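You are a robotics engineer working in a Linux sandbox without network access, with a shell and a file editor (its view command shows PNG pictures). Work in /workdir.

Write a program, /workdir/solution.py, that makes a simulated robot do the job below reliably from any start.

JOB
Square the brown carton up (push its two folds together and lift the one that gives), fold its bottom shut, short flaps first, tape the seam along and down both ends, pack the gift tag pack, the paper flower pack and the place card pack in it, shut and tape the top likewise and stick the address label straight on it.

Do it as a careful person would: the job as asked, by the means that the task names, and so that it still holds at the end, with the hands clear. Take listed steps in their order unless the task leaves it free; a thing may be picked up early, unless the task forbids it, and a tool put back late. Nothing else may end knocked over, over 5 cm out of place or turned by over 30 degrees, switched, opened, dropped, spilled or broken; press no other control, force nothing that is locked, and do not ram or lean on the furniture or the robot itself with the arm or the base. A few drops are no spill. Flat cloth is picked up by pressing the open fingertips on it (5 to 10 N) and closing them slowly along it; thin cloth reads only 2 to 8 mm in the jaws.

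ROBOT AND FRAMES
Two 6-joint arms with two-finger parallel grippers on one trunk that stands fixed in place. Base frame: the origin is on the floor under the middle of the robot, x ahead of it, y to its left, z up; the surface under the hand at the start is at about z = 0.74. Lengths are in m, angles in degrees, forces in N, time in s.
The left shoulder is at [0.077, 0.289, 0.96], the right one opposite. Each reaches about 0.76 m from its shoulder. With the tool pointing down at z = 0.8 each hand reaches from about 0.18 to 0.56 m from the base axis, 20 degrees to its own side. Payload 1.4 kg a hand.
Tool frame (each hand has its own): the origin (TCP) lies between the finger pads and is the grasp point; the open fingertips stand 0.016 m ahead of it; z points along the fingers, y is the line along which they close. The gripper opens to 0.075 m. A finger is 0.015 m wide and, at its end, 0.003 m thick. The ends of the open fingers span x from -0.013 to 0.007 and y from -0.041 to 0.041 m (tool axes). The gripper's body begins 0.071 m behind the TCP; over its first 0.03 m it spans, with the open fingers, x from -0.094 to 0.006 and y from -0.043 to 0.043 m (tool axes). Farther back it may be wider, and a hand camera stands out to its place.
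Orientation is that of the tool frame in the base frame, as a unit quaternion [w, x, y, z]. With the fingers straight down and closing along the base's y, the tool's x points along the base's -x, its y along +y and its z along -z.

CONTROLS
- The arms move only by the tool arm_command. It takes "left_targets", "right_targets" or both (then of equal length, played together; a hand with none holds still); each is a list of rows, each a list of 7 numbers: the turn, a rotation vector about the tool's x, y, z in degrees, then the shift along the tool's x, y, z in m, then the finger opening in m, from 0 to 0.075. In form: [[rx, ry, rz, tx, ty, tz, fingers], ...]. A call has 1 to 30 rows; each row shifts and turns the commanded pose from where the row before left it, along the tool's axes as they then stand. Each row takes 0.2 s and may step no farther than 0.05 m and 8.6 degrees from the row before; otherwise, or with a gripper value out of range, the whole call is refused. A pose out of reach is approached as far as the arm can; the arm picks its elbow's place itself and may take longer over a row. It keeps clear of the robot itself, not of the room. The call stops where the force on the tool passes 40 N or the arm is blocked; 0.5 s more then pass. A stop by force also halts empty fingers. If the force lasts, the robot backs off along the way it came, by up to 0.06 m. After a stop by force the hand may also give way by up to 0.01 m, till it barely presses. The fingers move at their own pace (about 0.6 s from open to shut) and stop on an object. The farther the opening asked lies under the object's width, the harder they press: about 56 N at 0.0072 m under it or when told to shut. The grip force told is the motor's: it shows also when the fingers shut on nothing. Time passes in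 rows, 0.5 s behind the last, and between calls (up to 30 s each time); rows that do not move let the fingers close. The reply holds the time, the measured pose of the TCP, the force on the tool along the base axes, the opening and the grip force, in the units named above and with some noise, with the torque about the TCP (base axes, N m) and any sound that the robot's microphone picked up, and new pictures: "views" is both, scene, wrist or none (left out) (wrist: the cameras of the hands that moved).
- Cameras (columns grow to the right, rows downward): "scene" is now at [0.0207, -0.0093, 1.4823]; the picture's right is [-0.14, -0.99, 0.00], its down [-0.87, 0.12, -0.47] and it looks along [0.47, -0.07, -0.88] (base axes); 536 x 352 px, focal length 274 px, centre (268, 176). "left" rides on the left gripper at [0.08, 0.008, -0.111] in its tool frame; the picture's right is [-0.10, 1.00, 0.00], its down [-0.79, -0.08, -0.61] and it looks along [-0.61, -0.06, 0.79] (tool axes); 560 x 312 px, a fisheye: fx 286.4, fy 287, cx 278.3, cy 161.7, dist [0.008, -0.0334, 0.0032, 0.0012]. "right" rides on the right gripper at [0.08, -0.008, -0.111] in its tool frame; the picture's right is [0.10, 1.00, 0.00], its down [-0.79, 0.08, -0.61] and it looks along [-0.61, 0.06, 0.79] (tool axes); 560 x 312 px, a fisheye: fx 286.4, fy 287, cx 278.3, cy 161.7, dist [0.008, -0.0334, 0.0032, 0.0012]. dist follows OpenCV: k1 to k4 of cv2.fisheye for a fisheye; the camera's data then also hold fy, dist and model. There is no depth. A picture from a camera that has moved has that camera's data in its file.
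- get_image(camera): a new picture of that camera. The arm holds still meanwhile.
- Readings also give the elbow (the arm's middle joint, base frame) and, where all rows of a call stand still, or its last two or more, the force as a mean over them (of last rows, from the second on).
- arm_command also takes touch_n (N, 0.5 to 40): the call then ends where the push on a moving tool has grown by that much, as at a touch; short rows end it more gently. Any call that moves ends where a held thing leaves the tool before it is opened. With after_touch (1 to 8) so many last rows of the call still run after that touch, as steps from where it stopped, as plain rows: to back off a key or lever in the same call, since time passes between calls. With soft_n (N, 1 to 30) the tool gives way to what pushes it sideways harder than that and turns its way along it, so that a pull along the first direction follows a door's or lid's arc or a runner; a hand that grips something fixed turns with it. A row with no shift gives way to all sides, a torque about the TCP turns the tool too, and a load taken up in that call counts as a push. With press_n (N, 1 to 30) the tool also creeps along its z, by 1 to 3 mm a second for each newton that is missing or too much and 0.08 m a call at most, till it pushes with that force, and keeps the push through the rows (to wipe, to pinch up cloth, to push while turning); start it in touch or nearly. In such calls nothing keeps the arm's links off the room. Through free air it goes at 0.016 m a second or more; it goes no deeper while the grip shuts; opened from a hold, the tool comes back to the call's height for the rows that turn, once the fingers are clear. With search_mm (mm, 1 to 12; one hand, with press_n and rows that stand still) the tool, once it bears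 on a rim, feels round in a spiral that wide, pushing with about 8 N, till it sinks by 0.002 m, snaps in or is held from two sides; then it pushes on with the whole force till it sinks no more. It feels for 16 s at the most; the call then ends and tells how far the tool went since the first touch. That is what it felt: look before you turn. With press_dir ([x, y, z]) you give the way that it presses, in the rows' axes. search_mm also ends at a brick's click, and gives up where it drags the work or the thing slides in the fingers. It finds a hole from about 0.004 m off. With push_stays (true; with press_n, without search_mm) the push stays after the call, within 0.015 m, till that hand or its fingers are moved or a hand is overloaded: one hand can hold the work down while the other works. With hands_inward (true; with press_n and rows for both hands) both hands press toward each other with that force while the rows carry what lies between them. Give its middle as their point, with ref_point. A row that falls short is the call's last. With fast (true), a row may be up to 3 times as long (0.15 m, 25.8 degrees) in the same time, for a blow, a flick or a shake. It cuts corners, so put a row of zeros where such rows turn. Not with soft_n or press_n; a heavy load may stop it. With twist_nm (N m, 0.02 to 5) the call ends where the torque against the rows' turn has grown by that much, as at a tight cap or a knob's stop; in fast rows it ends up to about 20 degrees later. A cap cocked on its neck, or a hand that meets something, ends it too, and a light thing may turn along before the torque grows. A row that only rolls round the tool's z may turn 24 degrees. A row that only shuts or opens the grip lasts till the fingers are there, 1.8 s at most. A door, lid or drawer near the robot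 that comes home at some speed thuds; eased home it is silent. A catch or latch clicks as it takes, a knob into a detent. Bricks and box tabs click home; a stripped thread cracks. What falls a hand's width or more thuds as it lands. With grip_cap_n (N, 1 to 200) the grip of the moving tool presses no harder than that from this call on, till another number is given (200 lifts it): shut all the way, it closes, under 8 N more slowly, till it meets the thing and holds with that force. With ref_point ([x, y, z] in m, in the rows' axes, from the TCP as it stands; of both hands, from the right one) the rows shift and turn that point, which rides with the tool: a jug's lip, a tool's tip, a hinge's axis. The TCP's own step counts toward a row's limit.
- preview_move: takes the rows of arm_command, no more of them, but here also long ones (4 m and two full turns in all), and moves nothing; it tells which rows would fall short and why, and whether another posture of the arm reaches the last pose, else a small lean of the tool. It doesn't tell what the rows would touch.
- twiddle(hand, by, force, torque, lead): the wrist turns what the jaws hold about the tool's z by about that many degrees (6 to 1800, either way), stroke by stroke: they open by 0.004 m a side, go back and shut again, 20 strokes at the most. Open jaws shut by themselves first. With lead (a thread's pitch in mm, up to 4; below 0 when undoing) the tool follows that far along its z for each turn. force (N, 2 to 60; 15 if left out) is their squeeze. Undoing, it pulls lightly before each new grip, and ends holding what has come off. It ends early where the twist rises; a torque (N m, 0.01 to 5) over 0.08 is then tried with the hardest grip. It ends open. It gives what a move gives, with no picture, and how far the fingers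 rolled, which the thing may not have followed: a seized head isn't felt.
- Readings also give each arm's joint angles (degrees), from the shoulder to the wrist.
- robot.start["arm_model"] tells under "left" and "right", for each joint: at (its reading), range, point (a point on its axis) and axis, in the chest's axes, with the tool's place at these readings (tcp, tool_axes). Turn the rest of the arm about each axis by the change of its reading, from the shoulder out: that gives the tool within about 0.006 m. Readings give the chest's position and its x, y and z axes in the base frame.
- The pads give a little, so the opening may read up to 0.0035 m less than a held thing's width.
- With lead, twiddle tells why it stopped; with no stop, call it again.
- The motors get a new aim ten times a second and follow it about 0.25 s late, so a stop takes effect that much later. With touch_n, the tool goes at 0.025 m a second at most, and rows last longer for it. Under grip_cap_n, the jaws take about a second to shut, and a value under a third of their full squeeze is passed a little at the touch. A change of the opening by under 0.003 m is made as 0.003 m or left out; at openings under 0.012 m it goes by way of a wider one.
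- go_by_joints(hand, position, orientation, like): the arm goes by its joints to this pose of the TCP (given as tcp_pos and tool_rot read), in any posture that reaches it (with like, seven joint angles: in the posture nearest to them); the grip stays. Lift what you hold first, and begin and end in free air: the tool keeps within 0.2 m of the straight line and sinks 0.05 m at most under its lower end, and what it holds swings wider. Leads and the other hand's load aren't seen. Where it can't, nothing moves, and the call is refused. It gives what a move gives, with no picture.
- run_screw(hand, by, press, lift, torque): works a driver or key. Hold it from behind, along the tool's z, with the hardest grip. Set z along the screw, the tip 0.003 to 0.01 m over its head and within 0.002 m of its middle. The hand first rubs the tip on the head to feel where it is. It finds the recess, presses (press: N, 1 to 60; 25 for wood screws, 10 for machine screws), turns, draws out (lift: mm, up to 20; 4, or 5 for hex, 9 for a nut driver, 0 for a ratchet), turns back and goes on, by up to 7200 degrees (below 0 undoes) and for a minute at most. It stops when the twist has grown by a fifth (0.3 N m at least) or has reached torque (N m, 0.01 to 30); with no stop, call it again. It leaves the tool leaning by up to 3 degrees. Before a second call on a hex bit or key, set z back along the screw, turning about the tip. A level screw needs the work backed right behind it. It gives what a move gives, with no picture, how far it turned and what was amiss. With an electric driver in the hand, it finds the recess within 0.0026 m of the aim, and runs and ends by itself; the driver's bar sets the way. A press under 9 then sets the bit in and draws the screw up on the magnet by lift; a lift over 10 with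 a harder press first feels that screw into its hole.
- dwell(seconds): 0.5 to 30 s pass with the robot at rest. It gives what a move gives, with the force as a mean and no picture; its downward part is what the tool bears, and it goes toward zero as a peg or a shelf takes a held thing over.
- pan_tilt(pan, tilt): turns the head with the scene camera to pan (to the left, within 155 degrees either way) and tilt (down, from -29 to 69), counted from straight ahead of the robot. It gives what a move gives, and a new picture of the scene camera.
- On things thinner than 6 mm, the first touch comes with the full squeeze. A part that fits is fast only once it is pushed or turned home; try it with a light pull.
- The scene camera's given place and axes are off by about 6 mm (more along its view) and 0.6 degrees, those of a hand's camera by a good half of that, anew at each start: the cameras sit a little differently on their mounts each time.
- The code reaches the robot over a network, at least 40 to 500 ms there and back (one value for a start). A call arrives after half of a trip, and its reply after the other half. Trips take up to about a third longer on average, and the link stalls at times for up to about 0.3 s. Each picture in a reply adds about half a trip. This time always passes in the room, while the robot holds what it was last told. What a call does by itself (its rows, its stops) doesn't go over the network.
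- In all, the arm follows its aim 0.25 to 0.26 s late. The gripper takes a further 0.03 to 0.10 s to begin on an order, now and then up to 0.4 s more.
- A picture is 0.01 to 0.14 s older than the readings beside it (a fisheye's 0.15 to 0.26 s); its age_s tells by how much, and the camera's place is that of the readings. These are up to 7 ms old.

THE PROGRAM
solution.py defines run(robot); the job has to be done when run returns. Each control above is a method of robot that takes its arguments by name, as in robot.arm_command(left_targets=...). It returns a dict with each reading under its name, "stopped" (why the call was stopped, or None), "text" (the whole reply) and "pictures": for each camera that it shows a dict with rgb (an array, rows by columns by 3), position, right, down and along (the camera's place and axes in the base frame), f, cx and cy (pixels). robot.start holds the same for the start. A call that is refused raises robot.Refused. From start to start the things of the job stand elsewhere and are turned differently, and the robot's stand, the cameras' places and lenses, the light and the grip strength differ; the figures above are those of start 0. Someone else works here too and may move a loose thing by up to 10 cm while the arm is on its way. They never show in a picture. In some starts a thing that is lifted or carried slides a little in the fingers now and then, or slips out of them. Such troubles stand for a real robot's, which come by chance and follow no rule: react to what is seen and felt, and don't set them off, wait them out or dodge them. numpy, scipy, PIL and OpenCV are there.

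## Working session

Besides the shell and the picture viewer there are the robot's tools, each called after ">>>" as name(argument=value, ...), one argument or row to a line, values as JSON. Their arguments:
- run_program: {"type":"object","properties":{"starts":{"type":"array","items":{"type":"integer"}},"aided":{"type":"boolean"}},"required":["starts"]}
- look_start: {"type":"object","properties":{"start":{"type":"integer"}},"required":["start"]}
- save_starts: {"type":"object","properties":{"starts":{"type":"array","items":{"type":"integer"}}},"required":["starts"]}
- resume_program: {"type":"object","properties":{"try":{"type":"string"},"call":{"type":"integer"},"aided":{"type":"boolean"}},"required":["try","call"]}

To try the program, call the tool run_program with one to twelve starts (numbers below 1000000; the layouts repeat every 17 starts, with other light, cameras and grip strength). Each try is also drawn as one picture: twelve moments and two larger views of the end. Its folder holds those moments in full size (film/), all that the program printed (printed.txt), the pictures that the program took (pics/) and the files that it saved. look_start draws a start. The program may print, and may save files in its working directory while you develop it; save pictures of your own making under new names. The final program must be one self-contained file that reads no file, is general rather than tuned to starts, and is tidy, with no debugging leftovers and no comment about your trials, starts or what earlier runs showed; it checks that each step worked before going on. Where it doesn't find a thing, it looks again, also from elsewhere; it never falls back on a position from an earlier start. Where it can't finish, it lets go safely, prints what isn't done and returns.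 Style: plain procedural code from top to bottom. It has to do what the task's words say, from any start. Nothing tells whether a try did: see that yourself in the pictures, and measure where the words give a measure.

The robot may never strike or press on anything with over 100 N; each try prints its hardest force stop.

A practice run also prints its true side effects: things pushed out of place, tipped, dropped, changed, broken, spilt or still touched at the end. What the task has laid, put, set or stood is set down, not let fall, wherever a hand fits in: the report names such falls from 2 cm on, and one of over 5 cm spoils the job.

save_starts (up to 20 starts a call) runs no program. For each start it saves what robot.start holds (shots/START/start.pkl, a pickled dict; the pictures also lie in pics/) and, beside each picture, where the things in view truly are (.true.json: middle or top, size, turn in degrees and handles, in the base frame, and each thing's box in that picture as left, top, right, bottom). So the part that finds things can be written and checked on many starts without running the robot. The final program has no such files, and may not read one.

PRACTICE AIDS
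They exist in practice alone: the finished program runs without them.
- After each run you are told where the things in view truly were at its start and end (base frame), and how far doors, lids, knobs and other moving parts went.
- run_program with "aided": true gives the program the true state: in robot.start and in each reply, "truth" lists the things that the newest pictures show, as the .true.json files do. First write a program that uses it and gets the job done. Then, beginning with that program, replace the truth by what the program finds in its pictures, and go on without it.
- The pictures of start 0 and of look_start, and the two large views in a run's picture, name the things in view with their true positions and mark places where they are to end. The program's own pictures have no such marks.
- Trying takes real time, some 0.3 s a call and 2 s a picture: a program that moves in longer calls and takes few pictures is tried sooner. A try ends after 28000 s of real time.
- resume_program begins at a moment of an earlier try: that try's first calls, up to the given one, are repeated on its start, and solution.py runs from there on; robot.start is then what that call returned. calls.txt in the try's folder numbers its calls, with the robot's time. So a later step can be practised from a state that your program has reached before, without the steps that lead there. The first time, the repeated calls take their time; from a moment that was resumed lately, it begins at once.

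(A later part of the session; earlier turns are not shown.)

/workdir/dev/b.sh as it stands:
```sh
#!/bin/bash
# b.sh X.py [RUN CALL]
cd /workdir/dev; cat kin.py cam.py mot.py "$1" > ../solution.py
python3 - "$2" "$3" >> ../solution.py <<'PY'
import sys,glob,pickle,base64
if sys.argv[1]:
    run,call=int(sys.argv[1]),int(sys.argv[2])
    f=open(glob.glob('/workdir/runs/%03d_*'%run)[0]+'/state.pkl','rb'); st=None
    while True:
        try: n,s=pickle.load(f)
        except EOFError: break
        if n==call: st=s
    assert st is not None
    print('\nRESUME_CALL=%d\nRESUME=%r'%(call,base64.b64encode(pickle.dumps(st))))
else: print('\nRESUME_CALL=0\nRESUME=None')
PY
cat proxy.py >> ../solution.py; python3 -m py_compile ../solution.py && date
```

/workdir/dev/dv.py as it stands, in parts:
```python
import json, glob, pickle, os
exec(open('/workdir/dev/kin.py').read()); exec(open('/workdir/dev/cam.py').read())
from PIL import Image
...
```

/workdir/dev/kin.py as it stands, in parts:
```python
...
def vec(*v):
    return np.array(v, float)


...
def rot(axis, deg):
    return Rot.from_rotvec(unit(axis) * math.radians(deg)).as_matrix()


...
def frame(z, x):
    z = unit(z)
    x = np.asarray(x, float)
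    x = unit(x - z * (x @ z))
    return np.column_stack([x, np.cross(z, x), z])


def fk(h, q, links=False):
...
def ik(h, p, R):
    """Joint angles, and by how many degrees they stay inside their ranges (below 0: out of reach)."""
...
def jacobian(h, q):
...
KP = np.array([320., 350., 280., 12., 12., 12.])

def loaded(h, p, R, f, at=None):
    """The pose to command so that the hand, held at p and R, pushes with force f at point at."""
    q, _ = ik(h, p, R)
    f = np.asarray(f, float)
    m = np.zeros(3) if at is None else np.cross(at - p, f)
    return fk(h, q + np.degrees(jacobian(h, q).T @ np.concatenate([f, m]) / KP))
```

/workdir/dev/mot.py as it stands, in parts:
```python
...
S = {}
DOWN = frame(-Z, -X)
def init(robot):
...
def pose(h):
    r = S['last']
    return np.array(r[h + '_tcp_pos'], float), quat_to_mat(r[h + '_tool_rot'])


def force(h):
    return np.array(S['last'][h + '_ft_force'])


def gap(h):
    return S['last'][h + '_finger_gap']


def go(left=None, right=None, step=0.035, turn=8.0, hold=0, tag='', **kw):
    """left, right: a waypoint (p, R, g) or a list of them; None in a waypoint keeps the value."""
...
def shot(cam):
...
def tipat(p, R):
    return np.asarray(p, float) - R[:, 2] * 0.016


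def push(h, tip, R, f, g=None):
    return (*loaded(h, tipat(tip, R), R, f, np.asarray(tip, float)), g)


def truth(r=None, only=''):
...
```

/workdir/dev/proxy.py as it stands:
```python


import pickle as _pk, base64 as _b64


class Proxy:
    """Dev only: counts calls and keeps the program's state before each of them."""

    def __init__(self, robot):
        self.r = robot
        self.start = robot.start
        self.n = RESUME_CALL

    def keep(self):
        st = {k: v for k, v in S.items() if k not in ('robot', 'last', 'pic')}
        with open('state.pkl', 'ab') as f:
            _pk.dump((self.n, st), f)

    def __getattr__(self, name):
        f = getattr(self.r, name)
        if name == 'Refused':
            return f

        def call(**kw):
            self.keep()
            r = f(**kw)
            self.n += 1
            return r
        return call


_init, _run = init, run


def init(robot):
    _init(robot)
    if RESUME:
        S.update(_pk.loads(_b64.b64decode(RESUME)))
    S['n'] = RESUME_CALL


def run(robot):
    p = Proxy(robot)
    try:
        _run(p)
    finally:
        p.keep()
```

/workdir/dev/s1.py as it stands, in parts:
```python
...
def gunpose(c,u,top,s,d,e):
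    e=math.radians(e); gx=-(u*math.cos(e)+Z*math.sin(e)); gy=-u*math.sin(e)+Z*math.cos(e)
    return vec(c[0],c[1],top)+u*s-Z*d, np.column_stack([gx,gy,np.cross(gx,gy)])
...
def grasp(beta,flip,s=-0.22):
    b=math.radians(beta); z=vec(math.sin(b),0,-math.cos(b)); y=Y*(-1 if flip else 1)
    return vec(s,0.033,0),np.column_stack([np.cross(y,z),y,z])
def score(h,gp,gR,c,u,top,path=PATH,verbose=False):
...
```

```bash
cd /workdir; cat > dev/s2.py <<'EOF'
__name__='x'
exec(open('/workdir/dev/s1.py').read())
path=[(-0.06,-0.0125,45),(-0.06,-0.05,45),(0.06,-0.0125,45),(0.06,-0.0125,80),(0.06,-0.0125,115)]
for beta in (0,25,45):
    gp,gR=grasp(beta,0); res=[]
    for psi in range(0,360,15):
        u=rot(Z,psi)@X; best=(-99,)
        for cx in np.arange(0.36,0.49,0.03):
            for cy in np.arange(-0.35,-0.1,0.05):
                m=score('right',gp,gR,(cx,cy),u,0.752,path)
                if m>best[0]: best=(round(m),psi,round(float(cx),2),round(float(cy),2))
        res.append(best)
    print(beta,sorted(res)[::-1][:6])
gp,gR=grasp(45,0)
score('right',gp,gR,(0.41,-0.39),rot(Z,135)@X,0.838,verbose=True)
gp,gR=grasp(0,1,-0.2)
score('right',gp,gR,(0.37,-0.03),rot(Z,120)@X,0.838,verbose=True)
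score('right',gp,gR,(0.41,-0.45),rot(Z,60)@X,0.912,verbose=True)
EOF
python3 dev/s2.py
```

```text
0 [(-16, 150, 0.36, -0.3), (-19, 165, 0.36, -0.25), (-23, 180, 0.36, -0.15), (-23, 135, 0.42, -0.35), (-23, 120, 0.48, -0.35), (-23, 105, 0.45, -0.15)]
25 [(-1, 165, 0.36, -0.25), (-4, 180, 0.39, -0.15), (-6, 150, 0.36, -0.3), (-9, 45, 0.36, -0.3), (-14, 135, 0.48, -0.35), (-14, 60, 0.42, -0.2)]
45 [(-4, 165, 0.36, -0.25), (-7, 150, 0.45, -0.3), (-8, 180, 0.36, -0.15), (-13, 135, 0.48, -0.35), (-15, 225, 0.39, -0.25), (-15, 210, 0.36, -0.3)]
-0.1225 0.05 85 [ 0.506 -0.486  1.01 ] [-40.  36.  68.  66.  46.  96.] 15 232
-0.1225 -0.01 80 [ 0.493 -0.473  1.07 ] [-40.  28.  67.  70.  46.  97.] 11 290
-0.09 -0.0125 60 [ 0.416 -0.396  1.058] [-38.  -8. 118.  34.  49.  98.] 14 270
0 -0.0125 45 [ 0.316 -0.296  1.029] [-28. -52. 153.  25.  58. 104.] 8 262
0.11 -0.0125 10 [ 0.183 -0.163  0.921] [115.  22. 160.  71. 155. -98.] 8 99
0.1225 0.0 -10 [ 0.166 -0.146  0.832] [119.  73. 139.  73. 151. -84.] 8 99
0.1225 0.05 -10 [ 0.166 -0.146  0.782] [119.  85. 129.  71. 151. -84.] 10 99
0.1225 0.05 20 [ 0.185 -0.165  0.894] [ 113.   18.  163.   55.  154. -107.] 5 99
-0.1225 0.05 85 [ 0.439 -0.149  0.99 ] [ 17.  -4. 156. -62.  77.  -5.] 12 140
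-0.1225 -0.01 80 [ 0.43  -0.134  1.051] [ 22. -17. 149. -42.  82. -10.] 19 201
-0.09 -0.0125 60 [ 0.379 -0.046  1.04 ] [ 49. -12. 149. -48. 109. -30.] 19 201
0 -0.0125 45 [0.311 0.072 1.015] [ 74.  11. 136. -57. 134. -45.] 25 191
0.11 -0.0125 10 [0.219 0.231 0.918] [ 91.  56.  95. -60. 151. -80.] 19 99
0.1225 0.0 -10 [0.207 0.252 0.836] [  92.   76.   80.  -65.  152. -100.] 12 99
0.1225 0.05 -10 [0.207 0.252 0.786] [  92.   85.   72.  -68.  152. -100.] 12 99
0.1225 0.05 20 [0.22  0.229 0.887] [ 91.  59.  95. -64. 151. -70.] 18 99
-0.1225 0.05 85 [ 0.341 -0.569  1.064] [-53. -22. 148. -37.  67.  -5.] 20 310
-0.1225 -0.01 80 [ 0.35  -0.554  1.125] [-48. -28. 137. -20.  72. -10.] 31 367
-0.09 -0.0125 60 [ 0.401 -0.466  1.114] [-17. -29. 141. -23. 103. -30.] 27 275
0 -0.0125 45 [ 0.469 -0.348  1.089] [ 13.  -8. 136. -37. 133. -45.] 32 265
0.11 -0.0125 10 [ 0.561 -0.189  0.992] [ 31.  38. 108. -56. 151. -80.] 19 204
0.1225 0.0 -10 [ 0.573 -0.168  0.91 ] [  33.   57.  101.  -67.  153. -100.] 12 106
0.1225 0.05 -10 [ 0.573 -0.168  0.86 ] [  33.   66.   97.  -73.  153. -100.] 9 56
0.1225 0.05 20 [ 0.56  -0.191  0.961] [ 31.  41. 110. -60. 151. -70.] 19 174
```

```bash
cd /workdir; python3 - <<'EOF'
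s=open('dev/kin.py').read()
s=s.replace('''def loaded(h, p, R, f, at=None):
    """The pose to command so that the hand, held at p and R, pushes with force f at point at."""
    q, _ = ik(h, p, R)
    f = np.asarray(f, float)
    m = np.zeros(3) if at is None else np.cross(at - p, f)
    return fk(h, q + np.degrees(jacobian(h, q).T @ np.concatenate([f, m]) / KP))
''','''def loaded(h, p, R, f, at=None, f2=None, at2=None):
    """The pose to command so that the hand, held at p and R, pushes with force f at point at."""
    q, _ = ik(h, p, R)
    w = np.zeros(6)
    for g, a in ((f, at), (f2, at2)):
        if g is not None:
            g = np.asarray(g, float)
            w += np.concatenate([g, np.zeros(3) if a is None else np.cross(a - p, g)])
    return fk(h, q + np.degrees(jacobian(h, q).T @ w / KP))
''')
open('dev/kin.py','w').write(s)
EOF
cat >> dev/mot.py <<'EOF'


def jway(h, p, R, g=None, via=()):
    """Waypoints that lead to a pose along a straight line in joint space."""
    qs = [ik(h, *S['cmd'][h])[0]] + [np.array(v, float) for v in via] + [ik(h, p, R)[0]]
    out = []
    for a, b in zip(qs, qs[1:]):
        n = max(1, math.ceil(np.abs(b - a).max() / 6))
        out += [(*fk(h, a + (b - a) * (i + 1) / n), g) for i in range(n)]
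    return out


GP = vec(-0.195, 0.033, -0.007)
GR = frame(-Z, X)


def gun_axes(u, e):
    e = math.radians(e)
    gx = -(u * math.cos(e) + Z * math.sin(e))
    gy = -u * math.sin(e) + Z * math.cos(e)
    return np.column_stack([gx, gy, np.cross(gx, gy)])


def gun_way(o, G, f=(0, 0, 0)):
    o = np.asarray(o, float)
    return (*loaded('right', o + G @ GP, G @ GR, f, o, [0, 0, 4.0], o + G @ vec(-0.11, 0.04, 0)), 0.0)


def gun_read():
    p, R = pose('right')
    G = R @ GR.T
    return p - G @ GP, G
EOF
cat > dev/t1.py <<'EOF'
def run(robot):
    init(robot)
    R0 = DOWN
    go(right=([0.385, -0.532, 0.86], R0), left=([0.33, 0.15, 0.96], DOWN))
    go(right=([0.385, -0.532, 0.764], R0), step=0.02)
    go(right=(None, None, 0.0), hold=2)
    G = rot(Z, 35)
    o = vec(0.36, -0.58, 0.769) - G @ vec(-0.2, 0.033, 0)
    p = o + G @ vec(-0.213, 0.033, -0.005)
    go(right=[([0.385, -0.532, 0.80], R0), (p + Z * 0.04, G @ R0), (p, G @ R0)], step=0.02)
    go(right=(None, None, 0.06), hold=2)
    go(right=[(p + Z * 0.09, G @ R0)])
    go(right=jway('right', o + G @ GP + Z * 0.09, G @ GR), turn=8.5)
    go(right=(o + G @ GP, G @ GR), step=0.02, views='both', hold=1)
    truth(S['last'], 'gun')
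    go(right=(None, None, 0.0), hold=2)
    go(right=gun_way(o + Z * 0.15, G), step=0.02)
    u = Y
    o1 = vec(0.44, -0.36, 0.765)
    go(right=jway('right', *gun_way(o1 + Z * 0.06, gun_axes(u, 50))[:2]), views='scene', hold=2)
    truth(S['last'], 'gun')
    print(gun_read())
EOF
python3 - <<'EOF'
__name__='x'
exec(open('/workdir/dev/s1.py').read())
gp,gR=vec(-0.195,0.033,-0.007),frame(-Z,X)
path=[(-0.06,-0.07,50),(-0.06,-0.0125,50),(0.06,-0.0125,50),(0.06,-0.0125,80),(0.06,-0.0125,115)]
score('right',gp,gR,(0.44,-0.30),Y,0.752,path,True)
G=rot(Z,35); o=vec(0.36,-0.58,0.769)-G@vec(-0.2,0.033,0)
for z in (0,0.15): print(ik('right',o+G@gp+Z*z,G@gR))
qa=ik('right',o+G@gp+Z*0.15,G@gR)[0]; o1,G1=gunpose((0.44,-0.3),Y,0.752,-0.06,-0.07,50); qb=ik('right',o1+G1@gp,G1@gR)[0]
for t in np.linspace(0,1,6):
    p,R=fk('right',qa+(qb-qa)*t); G=R@gR.T; print(p.round(3),(p-G@gp).round(3))
EOF
```

```text
-0.06 -0.07 50 [ 0.447 -0.26   0.993] [ 17.  -5. 160. -65. 107. -40.] 8 163
-0.06 -0.0125 50 [ 0.447 -0.26   0.935] [ 17.  16. 163. -89. 107. -40.] -7 105
0.06 -0.0125 50 [ 0.447 -0.14   0.935] [ 41.  23. 149. -82. 131. -40.] 0 105
0.06 -0.0125 80 [ 0.447 -0.239  0.962] [ 17.   2. 161. -74. 107. -10.] 7 113
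0.06 -0.0125 115 [ 0.447 -0.352  0.927] [-18.  17. 163. -90.  72.  25.] -8 77
(array([-48.4427,  43.2926,  96.86  ,  39.8473,  90.    ,  96.5573]), np.float64(15.442743704402417))
(array([-48.4427,  30.5663,  81.128 ,  68.3057,  90.    ,  96.5573]), np.float64(12.694261460798387))
[ 0.364 -0.577  0.912] [ 0.543 -0.492  0.919]
[ 0.427 -0.522  0.894] [ 0.51  -0.343  0.878]
[ 0.47  -0.457  0.89 ] [ 0.443 -0.279  0.808]
[ 0.493 -0.388  0.904] [ 0.408 -0.292  0.754]
[ 0.488 -0.319  0.94 ] [ 0.419 -0.332  0.755]
[ 0.447 -0.26   0.993] [ 0.44  -0.36   0.822]
```

```bash
cd /workdir; cat > dev/t1.py <<'EOF'
def run(robot):
    init(robot)
    R0 = DOWN
    go(right=([0.385, -0.532, 0.86], R0), left=([0.33, 0.15, 0.96], DOWN))
    go(right=([0.385, -0.532, 0.764], R0), step=0.02)
    go(right=(None, None, 0.0), hold=2)
    G = rot(Z, 35)
    o = vec(0.36, -0.58, 0.769) - G @ vec(-0.2, 0.033, 0)
    p = o + G @ vec(-0.213, 0.033, -0.005)
    go(right=[([0.385, -0.532, 0.80], R0), (p + Z * 0.04, G @ R0), (p, G @ R0)], step=0.02)
    go(right=(None, None, 0.06), hold=2)
    go(right=[(p + Z * 0.09, G @ R0)] )
    go(right=jway('right', o + G @ GP + Z * 0.09, G @ GR), turn=8.5)
    go(right=(o + G @ GP, G @ GR), step=0.02, views='both', hold=1)
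    truth(S['last'], 'gun')
    go(right=(None, None, 0.0), hold=2)
    go(right=gun_way(o + Z * 0.17, G), step=0.02)
    u = Y
    o1 = vec(0.49, -0.38, 0.765)
    RL = rot(X, -25) @ rot(Z, -90) @ DOWN
    go(right=jway('right', *gun_way(o1 + Z * 0.22, gun_axes(u, 60))[:2]), left=(tipat([0.42, -0.06, 0.80], RL), RL, 0.07))
    go(right=gun_way(o1 + Z * 0.04, gun_axes(u, 60)), left=push('left', [0.42, -0.06, 0.752], RL, [0, 0, -8]), views='both', hold=2)
    truth(S['last'], 'gun')
    print(gun_read())
EOF
dev/b.sh t1.py
```

```text
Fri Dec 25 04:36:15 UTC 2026
```

>>> run_program(
  starts=[0],
  aided=true,
)

```text
start 0: the program ran to its end; ended at 37 s after 13 calls; force stops 0; side effects: order carton left is still touched; order gun is still touched; picture: runs/016_start0/film.png
truly, at the start (base frame, m): brown carton middle [0.417, -0.15, 0.742], turned -90.0 degrees; gift tag pack middle [0.37, 0.026, 0.752], turned 28.0 degrees; brown carton inside top [0.377, -0.15, 0.818], turned -90.0 degrees; paper flower pack middle [0.328, 0.137, 0.757], turned -158.0 degrees; place card pack middle [0.443, 0.137, 0.755], turned -147.0 degrees; address label middle [0.544, 0.1, 0.815], turned -90.0 degrees; brown carton front bottom flap middle [0.333, -0.15, 0.742], turned to 0.0 degrees (shut 90.0, open 0.0); brown carton left bottom flap middle [0.337, -0.115, 0.748], turned to 0.0 degrees (shut 90.0, open 0.0); brown carton back bottom flap middle [0.333, -0.3, 0.751], turned to 0.0 degrees (shut 90.0, open 0.0); brown carton left wall middle [0.417, -0.115, 0.748], turned to 2.0 degrees (shut 90.0, open 0.0); brown carton back wall middle [0.417, -0.3, 0.751], turned to 178.0 degrees (shut 90.0, open 0.0); brown carton front top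 flap middle [0.501, -0.15, 0.742], turned to 0.0 degrees (shut 90.0, open 0.0); brown carton left top flap middle [0.497, -0.115, 0.748], turned to 0.0 degrees (shut 90.0, open 0.0); brown carton back top flap middle [0.501, -0.3, 0.751], turned to 0.0 degrees (shut 90.0, open 0.0); label feeder middle [0.577, 0.1, 0.777], turned -90.0 degrees; blue tape gun middle [0.457, -0.515, 0.769], turned 0.0 degrees
truly, at the end (base frame, m): brown carton middle [0.417, -0.15, 0.742], turned -90.0 degrees; gift tag pack middle [0.37, 0.026, 0.752], turned 28.0 degrees; brown carton inside top [0.378, -0.15, 0.819], turned -90.0 degrees; paper flower pack middle [0.328, 0.137, 0.757], turned -158.0 degrees; place card pack middle [0.443, 0.137, 0.755], turned -147.0 degrees; address label middle [0.544, 0.1, 0.815], turned -90.0 degrees; blue tape gun middle [0.5, -0.35, 0.936], turned -97.0 degrees; brown carton left wall middle [0.417, -0.115, 0.748], turned to 2.0 degrees (shut 90.0, open 0.0); brown carton left bottom flap middle [0.337, -0.115, 0.748], turned to 0.0 degrees (shut 90.0, open 0.0); brown carton left top flap middle [0.497, -0.115, 0.748], turned to 0.0 degrees (shut 90.0, open 0.0); brown carton front bottom flap middle [0.333, -0.15, 0.742], turned to 0.0 degrees (shut 90.0, open 0.0); brown carton front top flap middle [0.501, -0.15, 0.742], turned to 0.1 degrees (shut 90.0, open 0.0); label feeder middle [0.577, 0.1, 0.777], turned -90.0 degrees; brown carton back top flap middle [0.501, -0.3, 0.751], turned to 0.0 degrees (shut 90.0, open 0.0); brown carton back wall middle [0.417, -0.3, 0.751], turned to 178.0 degrees (shut 90.0, open 0.0); brown carton back bottom flap middle [0.333, -0.3, 0.751], turned to 0.0 degrees (shut 90.0, open 0.0)
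truly, parts that move: brown carton front bottom flap turns from 90 (shut) to 0 (open) degrees: 0 at the start, 0 to 0 on the way, 0 at the end; brown carton left bottom flap turns from 90 (shut) to 0 (open) degrees: 0 at the start, 0 to 0 on the way, 0 at the end; brown carton back bottom flap turns from 90 (shut) to 0 (open) degrees: 0 at the start, 0 to 0 on the way, 0 at the end; brown carton left wall turns from 90 (shut) to 0 (open) degrees: 2 at the start, 2 to 2 on the way, 2 at the end; brown carton back wall turns from 90 (shut) to 0 (open) degrees: 178 at the start, 178 to 178 on the way, 178 at the end; brown carton front top flap turns from 90 (shut) to 0 (open) degrees: 0 at the start, 0 to 0.1 on the way, 0.1 at the end; brown carton left top flap turns from 90 (shut) to 0 (open) degrees: 0 at the start, 0 to 0 on the way, 0 at the end; brown carton back top flap turns from 90 (shut) to 0 (open) degrees: 0 at the start, 0 to 0 on the way, 0 at the end
#1 t3  l [0.331 0.15  0.96 ] e [1. 0. 0.] [-0.  0.  0.] F [0.5, -0.8, -0.5] g 0.075 0.0
#1 t3  r [ 0.385 -0.535  0.859] e [ 0. -3. -1.] [-0. -0.  0.] F [-3.7, 3.0, 0.6] g 0.075 0.0
#2 t4  r [ 0.384 -0.533  0.767] e [-1. -1.  3.] [-0. -0.  0.] F [0.7, -1.3, 1.6] g 0.075 0.0
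#3 t6  r [ 0.384 -0.533  0.766] e [-1. -1.  2.] [-0.  0.  0.] F [0.6, 0.1, 1.3] g 0.0219 55.6
#4 t8  r [ 0.348 -0.592  0.767] e [-2. -4.  3.] [-1.  1. -0.] F [-3.8, 1.5, 4.1] g 0.0219 55.8
#5 t10  r [ 0.349 -0.59   0.765] e [-1. -2.  1.] [-0.  0. -0.] F [-0.7, 0.0, 0.8] g 0.0599 0.1
#6 t11  r [ 0.352 -0.588  0.852] e [ 3. -0. -2.] [-0.  0.  0.] F [-1.8, 1.6, -1.6] g 0.0599 0.0
#7 t17  r [ 0.365 -0.576  0.851] e [ 1.  1. -1.] [0. 0. 0.] F [-1.6, 3.3, -0.9] g 0.0599 0.1
#8 t19  r [ 0.366 -0.577  0.764] e [2. 1. 2.] [-0.  0.  0.] F [-1.1, 0.3, -0.2] g 0.0599 0.1
     T: blue tape gun [0.401, -0.526, 0.769] y33 t0
#9 t21  r [ 0.366 -0.578  0.764] e [ 2. -1.  1.] [-0.  0.  0.] F [1.1, -0.2, 2.1] g 0.0219 54.9
#10 t23  r [ 0.367 -0.577  0.931] e [-4. -3. -5.] [-1.  2. -0.] F [0.9, -0.3, -5.1] g 0.0219 54.2
#12 t34  l [ 0.42  -0.054  0.815] e [ 0. -0.  1.] [ 0. -0.  0.] F [0.4, -0.6, 0.3] g 0.0699 0.2
#12 t34  r [ 0.498 -0.309  1.17 ] e [ -0.   3. -25.] [1. 5. 0.] F [1.0, 1.3, -1.1] g 0.0219 54.5
#13 t36  l [ 0.414 -0.044  0.766] e [ 1. -1.  9.] [-1. -0. -0.] F [-0.6, 0.1, 14.0] g 0.0697 0.0
#13 t36  r [ 0.498 -0.314  0.989] e [ -2.  -2. -24.] [1. 5. 0.] F [0.7, 0.5, -2.9] g 0.0219 54.3
     T: blue tape gun [0.5, -0.35, 0.936] y-97 t85
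(array([ 0.4924, -0.3818,  0.8035]), array([[ 0.0065, -0.0032, -1.    ],
       [-0.4961, -0.8683, -0.0004],
       [-0.8682,  0.4961, -0.0072]]))
```

```bash
cd /workdir; python3 dev/v.py last 2 1.4 0: 
```

```text
/workdir/runs/016_start0 5 (1568, 1476)
```

View /workdir/pics/a.png

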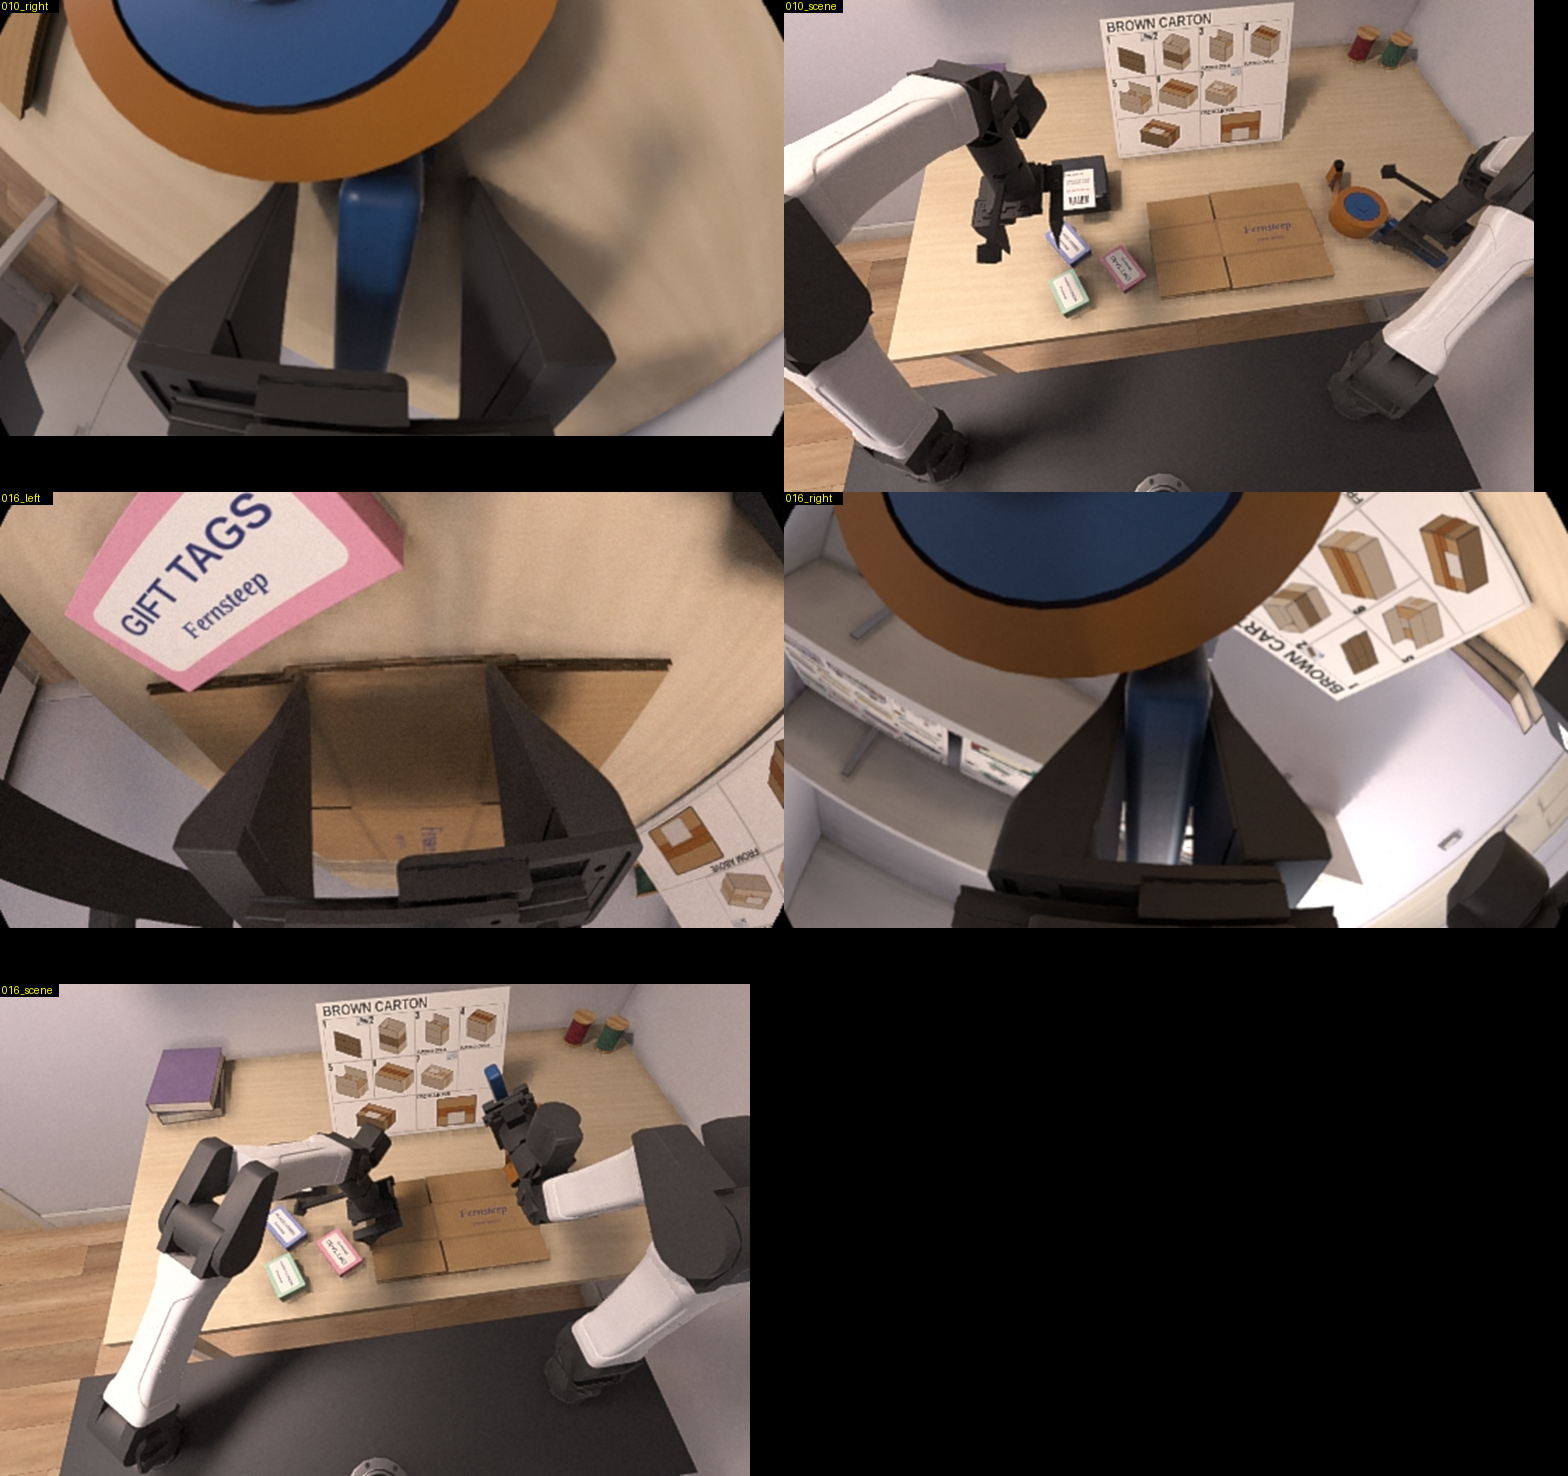

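```bash
cd /workdir; cat > dev/t2.py <<'EOF'
def rep(tag):
    o, G = gun_read()
    print('   ', tag, 'roller', o.round(3), 'e', round(math.degrees(math.atan2(-G[2, 0], -G[1, 0]))), 'F', force('right'), S['last']['right_ft_torque'], gap('right'))


def run(robot):
    init(robot)
    u = Y
    RL = rot(Z, 12) @ rot(X, -42) @ rot(Z, -90) @ DOWN
    go(left=[(tipat([0.42, -0.06, 0.82], S['cmd']['left'][1]), None, 0.075), (vec(0.42, -0.16, 0.83), RL)])
    x = 0.485
    def at(y, z, e, f):
        return gun_way([x, y, z], gun_axes(u, e), f)
    go(right=at(-0.38, 0.785, 60, [0, 0, 0]), step=0.01, hold=1)
    rep('near')
    go(right=at(-0.38, 0.772, 60, [0, 0, -8]), step=0.01, hold=2)
    rep('press')
    shot('left')
    for y in (-0.36, -0.33, -0.30):
        go(right=at(y, 0.772, 60, [0, 2, -8]), step=0.01)
        rep('drag')
    shot('left')
    go(right=at(-0.30, 0.81, 60, [0, 2, 0]), step=0.01)
    rep('lift')
    shot('left')
    shot('scene')
    truth(only='tape')
EOF
sed -i 's/^        print(.#%d t%.0f. % (S\[.n.\], r\[.t.\]), tag/        S.get("quiet") or print("#%d t%.0f" % (S["n"], r["t"]), tag/' dev/mot.py; sed -i "s/^    init(robot)$/    init(robot); S['quiet'] = 1/" dev/t2.py; dev/b.sh t2.py 16 13; tail -3 runs/016_start0/calls.txt
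```

```text
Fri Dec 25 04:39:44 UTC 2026
11 29.8 s arm_command
12 34.3 s arm_command
13 36.5 s arm_command
```

>>> resume_program(
  try="runs/016_start0",
  call=13,
  aided=true,
)

```text
start 0: the program ran to its end; ended at 47 s after 11 calls; force stops 0; side effects: order gun is still touched; picture: runs/017_start0/film.png
truly, at the start (base frame, m): brown carton middle [0.417, -0.15, 0.742], turned -90.0 degrees; gift tag pack middle [0.37, 0.026, 0.752], turned 28.0 degrees; brown carton inside top [0.377, -0.15, 0.818], turned -90.0 degrees; paper flower pack middle [0.328, 0.137, 0.757], turned -158.0 degrees; place card pack middle [0.443, 0.137, 0.755], turned -147.0 degrees; address label middle [0.544, 0.1, 0.815], turned -90.0 degrees; brown carton front bottom flap middle [0.333, -0.15, 0.742], turned to 0.0 degrees (shut 90.0, open 0.0); brown carton left bottom flap middle [0.337, -0.115, 0.748], turned to 0.0 degrees (shut 90.0, open 0.0); brown carton back bottom flap middle [0.333, -0.3, 0.751], turned to 0.0 degrees (shut 90.0, open 0.0); brown carton left wall middle [0.417, -0.115, 0.748], turned to 2.0 degrees (shut 90.0, open 0.0); brown carton back wall middle [0.417, -0.3, 0.751], turned to 178.0 degrees (shut 90.0, open 0.0); brown carton front top flap middle [0.501, -0.15, 0.742], turned to 0.0 degrees (shut 90.0, open 0.0); brown carton left top flap middle [0.497, -0.115, 0.748], turned to 0.0 degrees (shut 90.0, open 0.0); brown carton back top flap middle [0.501, -0.3, 0.751], turned to 0.0 degrees (shut 90.0, open 0.0); label feeder middle [0.577, 0.1, 0.777], turned -90.0 degrees; blue tape gun middle [0.457, -0.515, 0.769], turned 0.0 degrees
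truly, at the end (base frame, m): brown carton middle [0.418, -0.15, 0.746], turned -90.0 degrees; gift tag pack middle [0.37, 0.026, 0.752], turned 28.0 degrees; brown carton inside top [0.378, -0.153, 0.822], turned -90.0 degrees; paper flower pack middle [0.328, 0.137, 0.757], turned -158.0 degrees; place card pack middle [0.443, 0.137, 0.755], turned -147.0 degrees; address label middle [0.544, 0.1, 0.815], turned -90.0 degrees; blue tape gun middle [0.499, -0.273, 0.911], turned -94.0 degrees; brown carton left wall middle [0.418, -0.115, 0.753], turned to 2.0 degrees (shut 90.0, open 0.0); brown carton left top flap middle [0.498, -0.116, 0.753], turned to 0.0 degrees (shut 90.0, open 0.0); brown carton front top flap middle [0.502, -0.151, 0.746], turned to 0.1 degrees (shut 90.0, open 0.0); brown carton left bottom flap middle [0.338, -0.115, 0.753], turned to 0.0 degrees (shut 90.0, open 0.0); brown carton front bottom flap middle [0.334, -0.15, 0.746], turned to -0.0 degrees (shut 90.0, open 0.0); brown carton back wall middle [0.417, -0.3, 0.749], turned to 178.0 degrees (shut 90.0, open 0.0); brown carton back top flap middle [0.501, -0.301, 0.749], turned to 0.4 degrees (shut 90.0, open 0.0); brown carton back bottom flap middle [0.333, -0.3, 0.75], turned to 0.0 degrees (shut 90.0, open 0.0); carton leaflet middle [0.777, -0.2, 0.873], turned -90.0 degrees
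truly, parts that move: brown carton front bottom flap turns from 90 (shut) to 0 (open) degrees: 0 at the start, 0 to 0 on the way, -0 at the end; brown carton left bottom flap turns from 90 (shut) to 0 (open) degrees: 0 at the start, 0 to 0 on the way, 0 at the end; brown carton back bottom flap turns from 90 (shut) to 0 (open) degrees: 0 at the start, 0 to 0 on the way, 0 at the end; brown carton left wall turns from 90 (shut) to 0 (open) degrees: 2 at the start, 2 to 2 on the way, 2 at the end; brown carton back wall turns from 90 (shut) to 0 (open) degrees: 178 at the start, 178 to 178 on the way, 178 at the end; brown carton front top flap turns from 90 (shut) to 0 (open) degrees: 0 at the start, 0 to 0.1 on the way, 0.1 at the end; brown carton left top flap turns from 90 (shut) to 0 (open) degrees: 0 at the start, 0 to 0 on the way, 0 at the end; brown carton back top flap turns from 90 (shut) to 0 (open) degrees: 0 at the start, 0 to 0.4 on the way, 0.4 at the end
    near roller [ 0.489 -0.38   0.784] e 60 F [-0.7 -0.9 -2.5] [0.18, -0.01, 0.01] 0.0219
    press roller [ 0.488 -0.382  0.772] e 60 F [-0.9  0.4  6.6] [-0.28, 0.15, -0.05] 0.0219
#17 pic left
    drag roller [ 0.49  -0.358  0.772] e 60 F [-0.3 -1.6  3.7] [-0.63, -0.03, -0.01] 0.0219
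    drag roller [ 0.49  -0.326  0.773] e 61 F [-1.1 -1.8  5. ] [-0.53, -0.02, 0.02] 0.0219
    drag roller [ 0.491 -0.298  0.773] e 61 F [ 0.5 -1.9  4.7] [-0.59, 0.05, 0.05] 0.0219
#21 pic left
     right hand out of reach, approached as far as the arm can: row 1 (row 1: the arm would meet the other arm; short by 0.01 m and 1.0 degrees)
    lift roller [ 0.491 -0.298  0.773] e 61 F [-0.1 -2.   5.4] [-0.58, -0.01, 0.02] 0.0219
#23 pic left
#24 pic scene
     T: blue tape gun [0.499, -0.273, 0.911] y-94 t87
```

```bash
cd /workdir; python3 dev/v.py last 2 1.4 0: 
```

```text
/workdir/runs/017_start0 7 (1568, 1968)
```

View /workdir/pics/a.png

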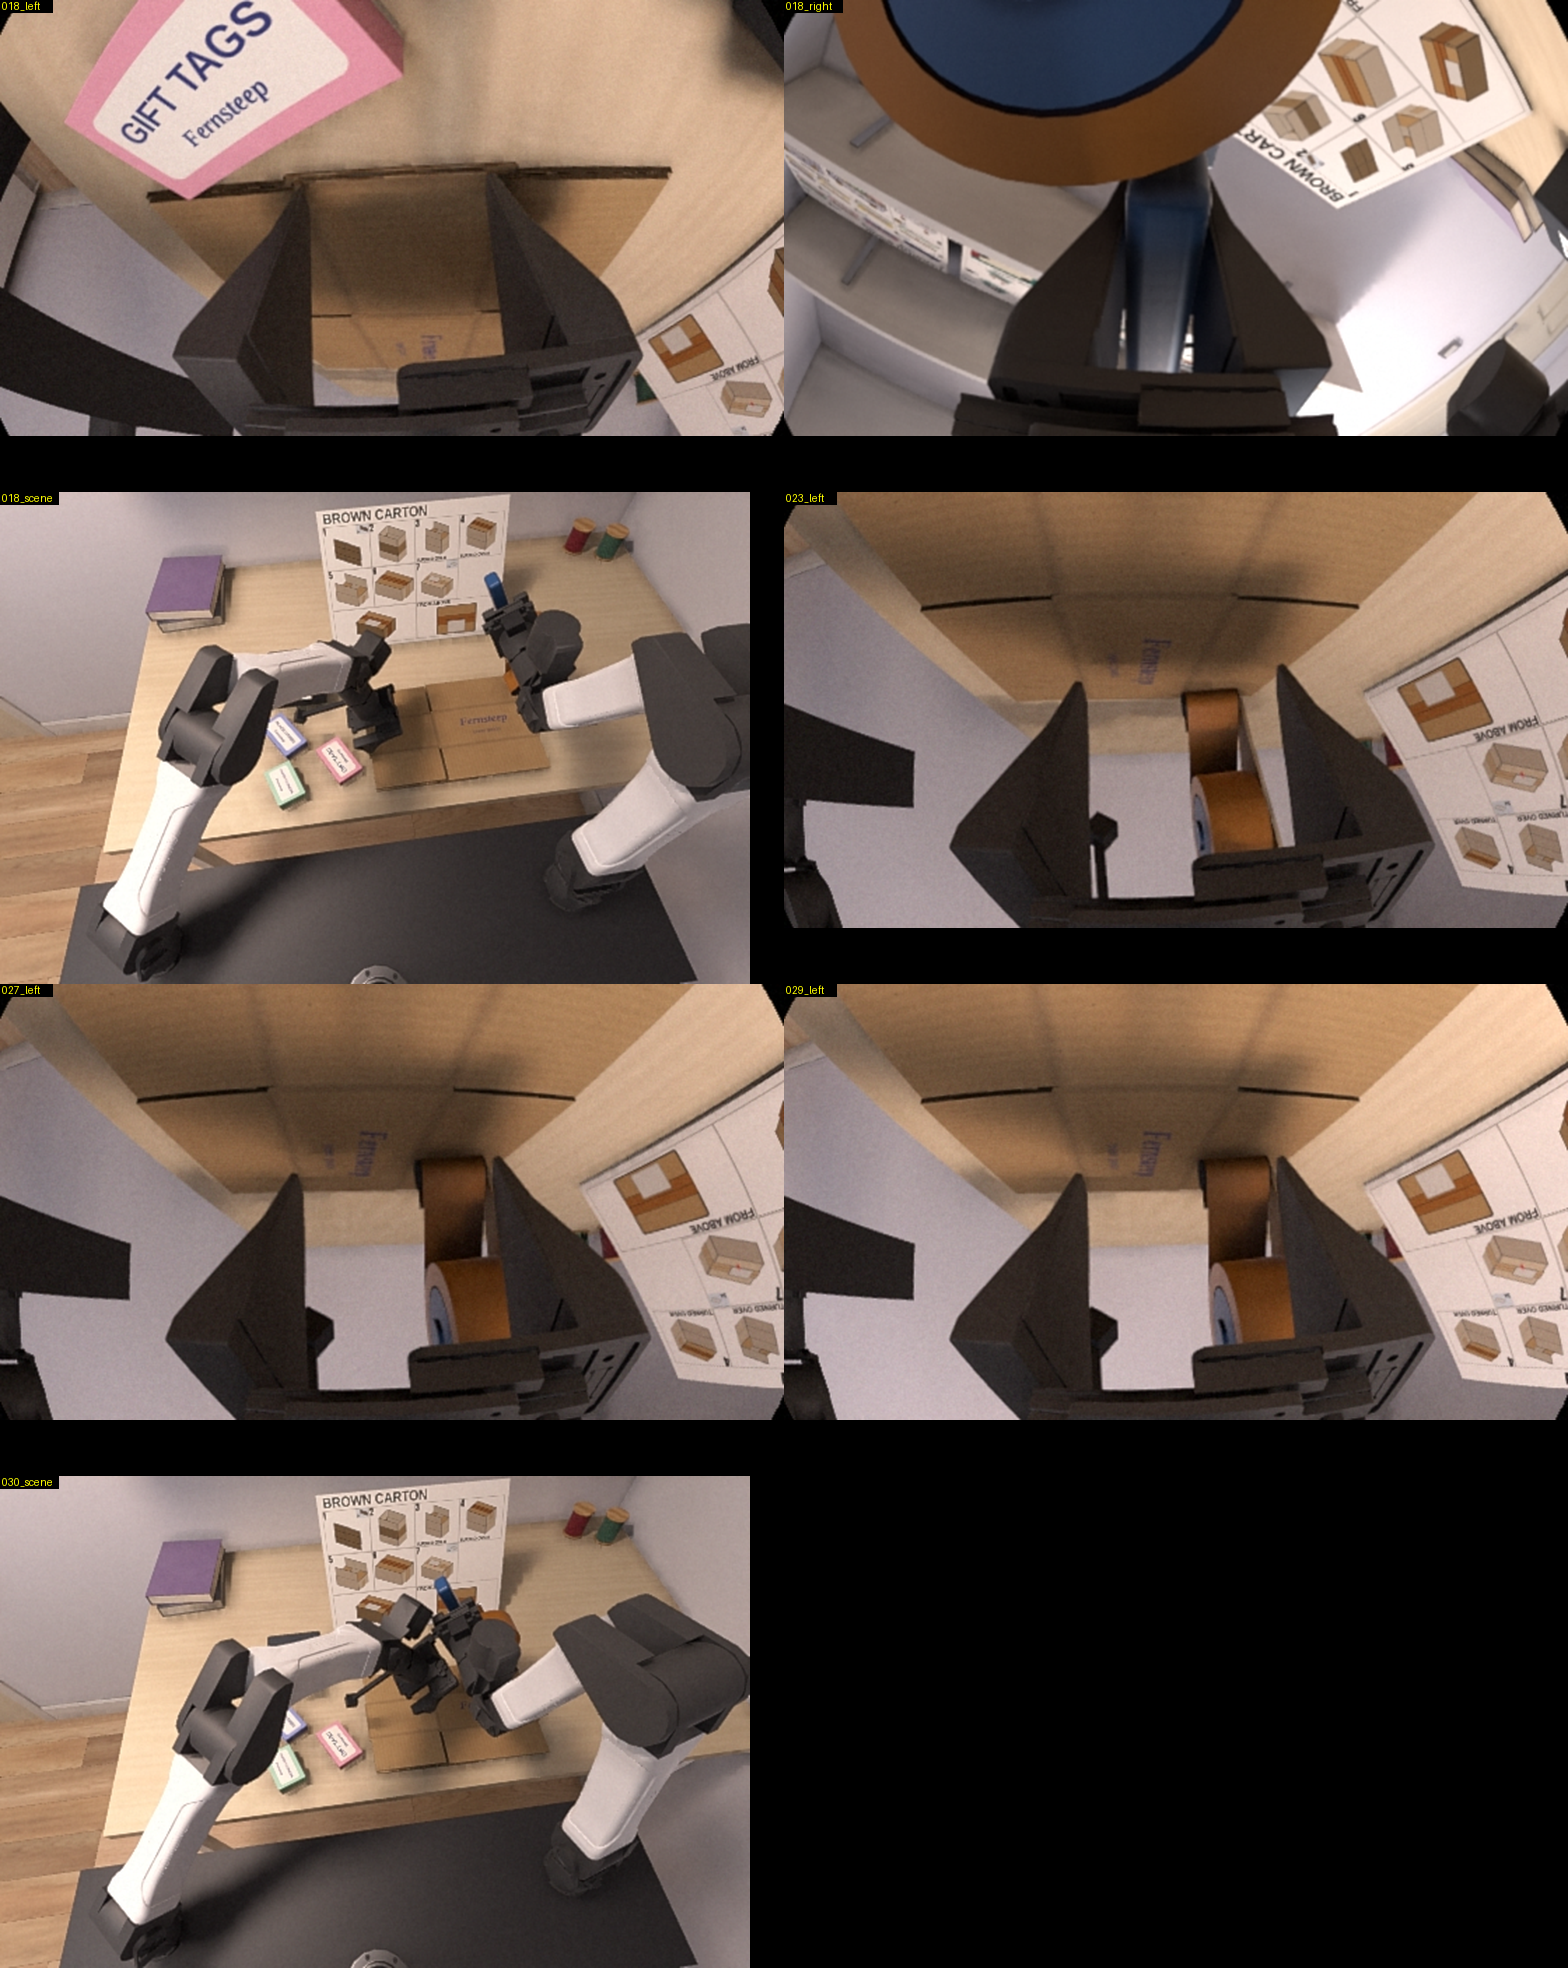

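```bash
cd /workdir; cat > dev/t3.py <<'EOF'
def rep(tag):
    o, G = gun_read()
    print('   ', tag, 'roller', o.round(3), 'e', round(math.degrees(math.atan2(-G[2, 0], -G[1, 0]))), 'F', force('right'), S['last']['right_ft_torque'], gap('right'))


def run(robot):
    init(robot); S['quiet'] = 1
    u = Y
    go(left=(vec(0.35, 0.2, 0.93), DOWN))
    x = 0.485
    def at(y, z, e, f):
        return gun_way([x, y, z], gun_axes(u, e), f)
    go(right=at(-0.24, 0.772, 60, [0, 2, -8]), step=0.01)
    rep('drag')
    for e in (75, 90, 100, 110, 120):
        go(right=at(-0.24, 0.772, e, [0, 2, -8]), step=0.015, turn=5)
        rep('tilt')
    go(right=at(-0.22, 0.80, 120, [0, 0, 0]), step=0.01)
    rep('lift')
    go(right=at(-0.12, 0.86, 120, [0, 0, 0]), step=0.02)
    rep('lift')
    shot('scene')
    truth(only='tape')
    go(right=at(-0.50, 0.90, 90, [0, 0, 0]), step=0.03)
    rep('away')
    shot('scene')
EOF
dev/b.sh t3.py 17 20; sed -n 19,21p runs/017_start0/calls.txt
```

```text
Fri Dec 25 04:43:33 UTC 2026
19 44.9 s arm_command
20 46.1 s arm_command
21 46.2 s get_image
```

>>> resume_program(
  try="runs/017_start0",
  call=20,
  aided=true,
)

```text
start 0: the program ran to its end; ended at 64 s after 12 calls; force stops 0; side effects: order gun is still touched; picture: runs/018_start0/film.png
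truly, at the start (base frame, m): brown carton middle [0.417, -0.15, 0.742], turned -90.0 degrees; gift tag pack middle [0.37, 0.026, 0.752], turned 28.0 degrees; brown carton inside top [0.377, -0.15, 0.818], turned -90.0 degrees; paper flower pack middle [0.328, 0.137, 0.757], turned -158.0 degrees; place card pack middle [0.443, 0.137, 0.755], turned -147.0 degrees; address label middle [0.544, 0.1, 0.815], turned -90.0 degrees; brown carton front bottom flap middle [0.333, -0.15, 0.742], turned to 0.0 degrees (shut 90.0, open 0.0); brown carton left bottom flap middle [0.337, -0.115, 0.748], turned to 0.0 degrees (shut 90.0, open 0.0); brown carton back bottom flap middle [0.333, -0.3, 0.751], turned to 0.0 degrees (shut 90.0, open 0.0); brown carton left wall middle [0.417, -0.115, 0.748], turned to 2.0 degrees (shut 90.0, open 0.0); brown carton back wall middle [0.417, -0.3, 0.751], turned to 178.0 degrees (shut 90.0, open 0.0); brown carton front top flap middle [0.501, -0.15, 0.742], turned to 0.0 degrees (shut 90.0, open 0.0); brown carton left top flap middle [0.497, -0.115, 0.748], turned to 0.0 degrees (shut 90.0, open 0.0); brown carton back top flap middle [0.501, -0.3, 0.751], turned to 0.0 degrees (shut 90.0, open 0.0); label feeder middle [0.577, 0.1, 0.777], turned -90.0 degrees; blue tape gun middle [0.457, -0.515, 0.769], turned 0.0 degrees
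truly, at the end (base frame, m): brown carton middle [0.418, -0.15, 0.742], turned -90.0 degrees; gift tag pack middle [0.37, 0.026, 0.752], turned 28.0 degrees; brown carton inside top [0.378, -0.15, 0.818], turned -90.0 degrees; paper flower pack middle [0.328, 0.137, 0.757], turned -158.0 degrees; place card pack middle [0.443, 0.137, 0.755], turned -147.0 degrees; address label middle [0.544, 0.1, 0.815], turned -90.0 degrees; blue tape gun middle [0.495, -0.551, 1.028], turned 108.0 degrees; label feeder middle [0.577, 0.1, 0.777], turned -90.0 degrees; brown carton left bottom flap middle [0.338, -0.115, 0.748], turned to 0.0 degrees (shut 90.0, open 0.0); brown carton left wall middle [0.418, -0.115, 0.748], turned to 2.0 degrees (shut 90.0, open 0.0); brown carton left top flap middle [0.498, -0.115, 0.748], turned to 0.0 degrees (shut 90.0, open 0.0); brown carton front bottom flap middle [0.334, -0.15, 0.742], turned to -0.0 degrees (shut 90.0, open 0.0); brown carton back top flap middle [0.501, -0.3, 0.751], turned to 0.5 degrees (shut 90.0, open 0.0); brown carton back wall middle [0.417, -0.3, 0.751], turned to 178.0 degrees (shut 90.0, open 0.0); brown carton front top flap middle [0.502, -0.15, 0.742], turned to 0.1 degrees (shut 90.0, open 0.0); brown carton back bottom flap middle [0.333, -0.3, 0.751], turned to 0.0 degrees (shut 90.0, open 0.0)
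truly, parts that move: brown carton front bottom flap turns from 90 (shut) to 0 (open) degrees: 0 at the start, 0 to 0 on the way, -0 at the end; brown carton left bottom flap turns from 90 (shut) to 0 (open) degrees: 0 at the start, 0 to 0 on the way, 0 at the end; brown carton back bottom flap turns from 90 (shut) to 0 (open) degrees: 0 at the start, 0 to 0 on the way, 0 at the end; brown carton left wall turns from 90 (shut) to 0 (open) degrees: 2 at the start, 2 to 2 on the way, 2 at the end; brown carton back wall turns from 90 (shut) to 0 (open) degrees: 178 at the start, 178 to 178 on the way, 178 at the end; brown carton front top flap turns from 90 (shut) to 0 (open) degrees: 0 at the start, 0 to 0.1 on the way, 0.1 at the end; brown carton left top flap turns from 90 (shut) to 0 (open) degrees: 0 at the start, 0 to 0 on the way, 0 at the end; brown carton back top flap turns from 90 (shut) to 0 (open) degrees: 0 at the start, 0 to 0.5 on the way, 0.5 at the end
    drag roller [ 0.489 -0.236  0.773] e 61 F [-0.8 -2.7  5.8] [-0.48, 0.02, 0.03] 0.0219
    tilt roller [ 0.491 -0.235  0.774] e 76 F [ 1.5 -0.5  3.1] [-0.15, -0.14, -0.03] 0.0219
    tilt roller [ 0.489 -0.232  0.774] e 92 F [-0.1 -0.6  4.4] [0.21, -0.14, -0.09] 0.0219
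    tilt roller [ 0.485 -0.231  0.772] e 102 F [0.9 0.6 1.8] [0.43, -0.11, -0.05] 0.0219
    tilt roller [ 0.478 -0.231  0.77 ] e 112 F [0.7 0.5 4.3] [0.68, -0.11, -0.08] 0.0219
    tilt roller [ 0.474 -0.231  0.767] e 122 F [-1.7  1.8  4.3] [0.71, -0.09, 0.0] 0.0219
    lift roller [ 0.488 -0.224  0.798] e 120 F [ 0.2 -0.9 -0.8] [-0.09, 0.02, 0.04] 0.0219
    lift roller [ 0.487 -0.122  0.861] e 120 F [-0.5 -0.1 -5.6] [-0.08, -0.12, 0.02] 0.0219
#30 pic scene
     T: blue tape gun [0.493, -0.241, 0.943] y98 t86
    away roller [ 0.488 -0.507  0.901] e 89 F [-3.4  2.7 -5.2] [0.01, -0.13, -0.09] 0.0219
#32 pic scene
```

```bash
cd /workdir; python3 dev/v.py last 2 2 s-2:@200,70,480,250 
```

```text
/workdir/runs/018_start0 2 (1120, 360)
```

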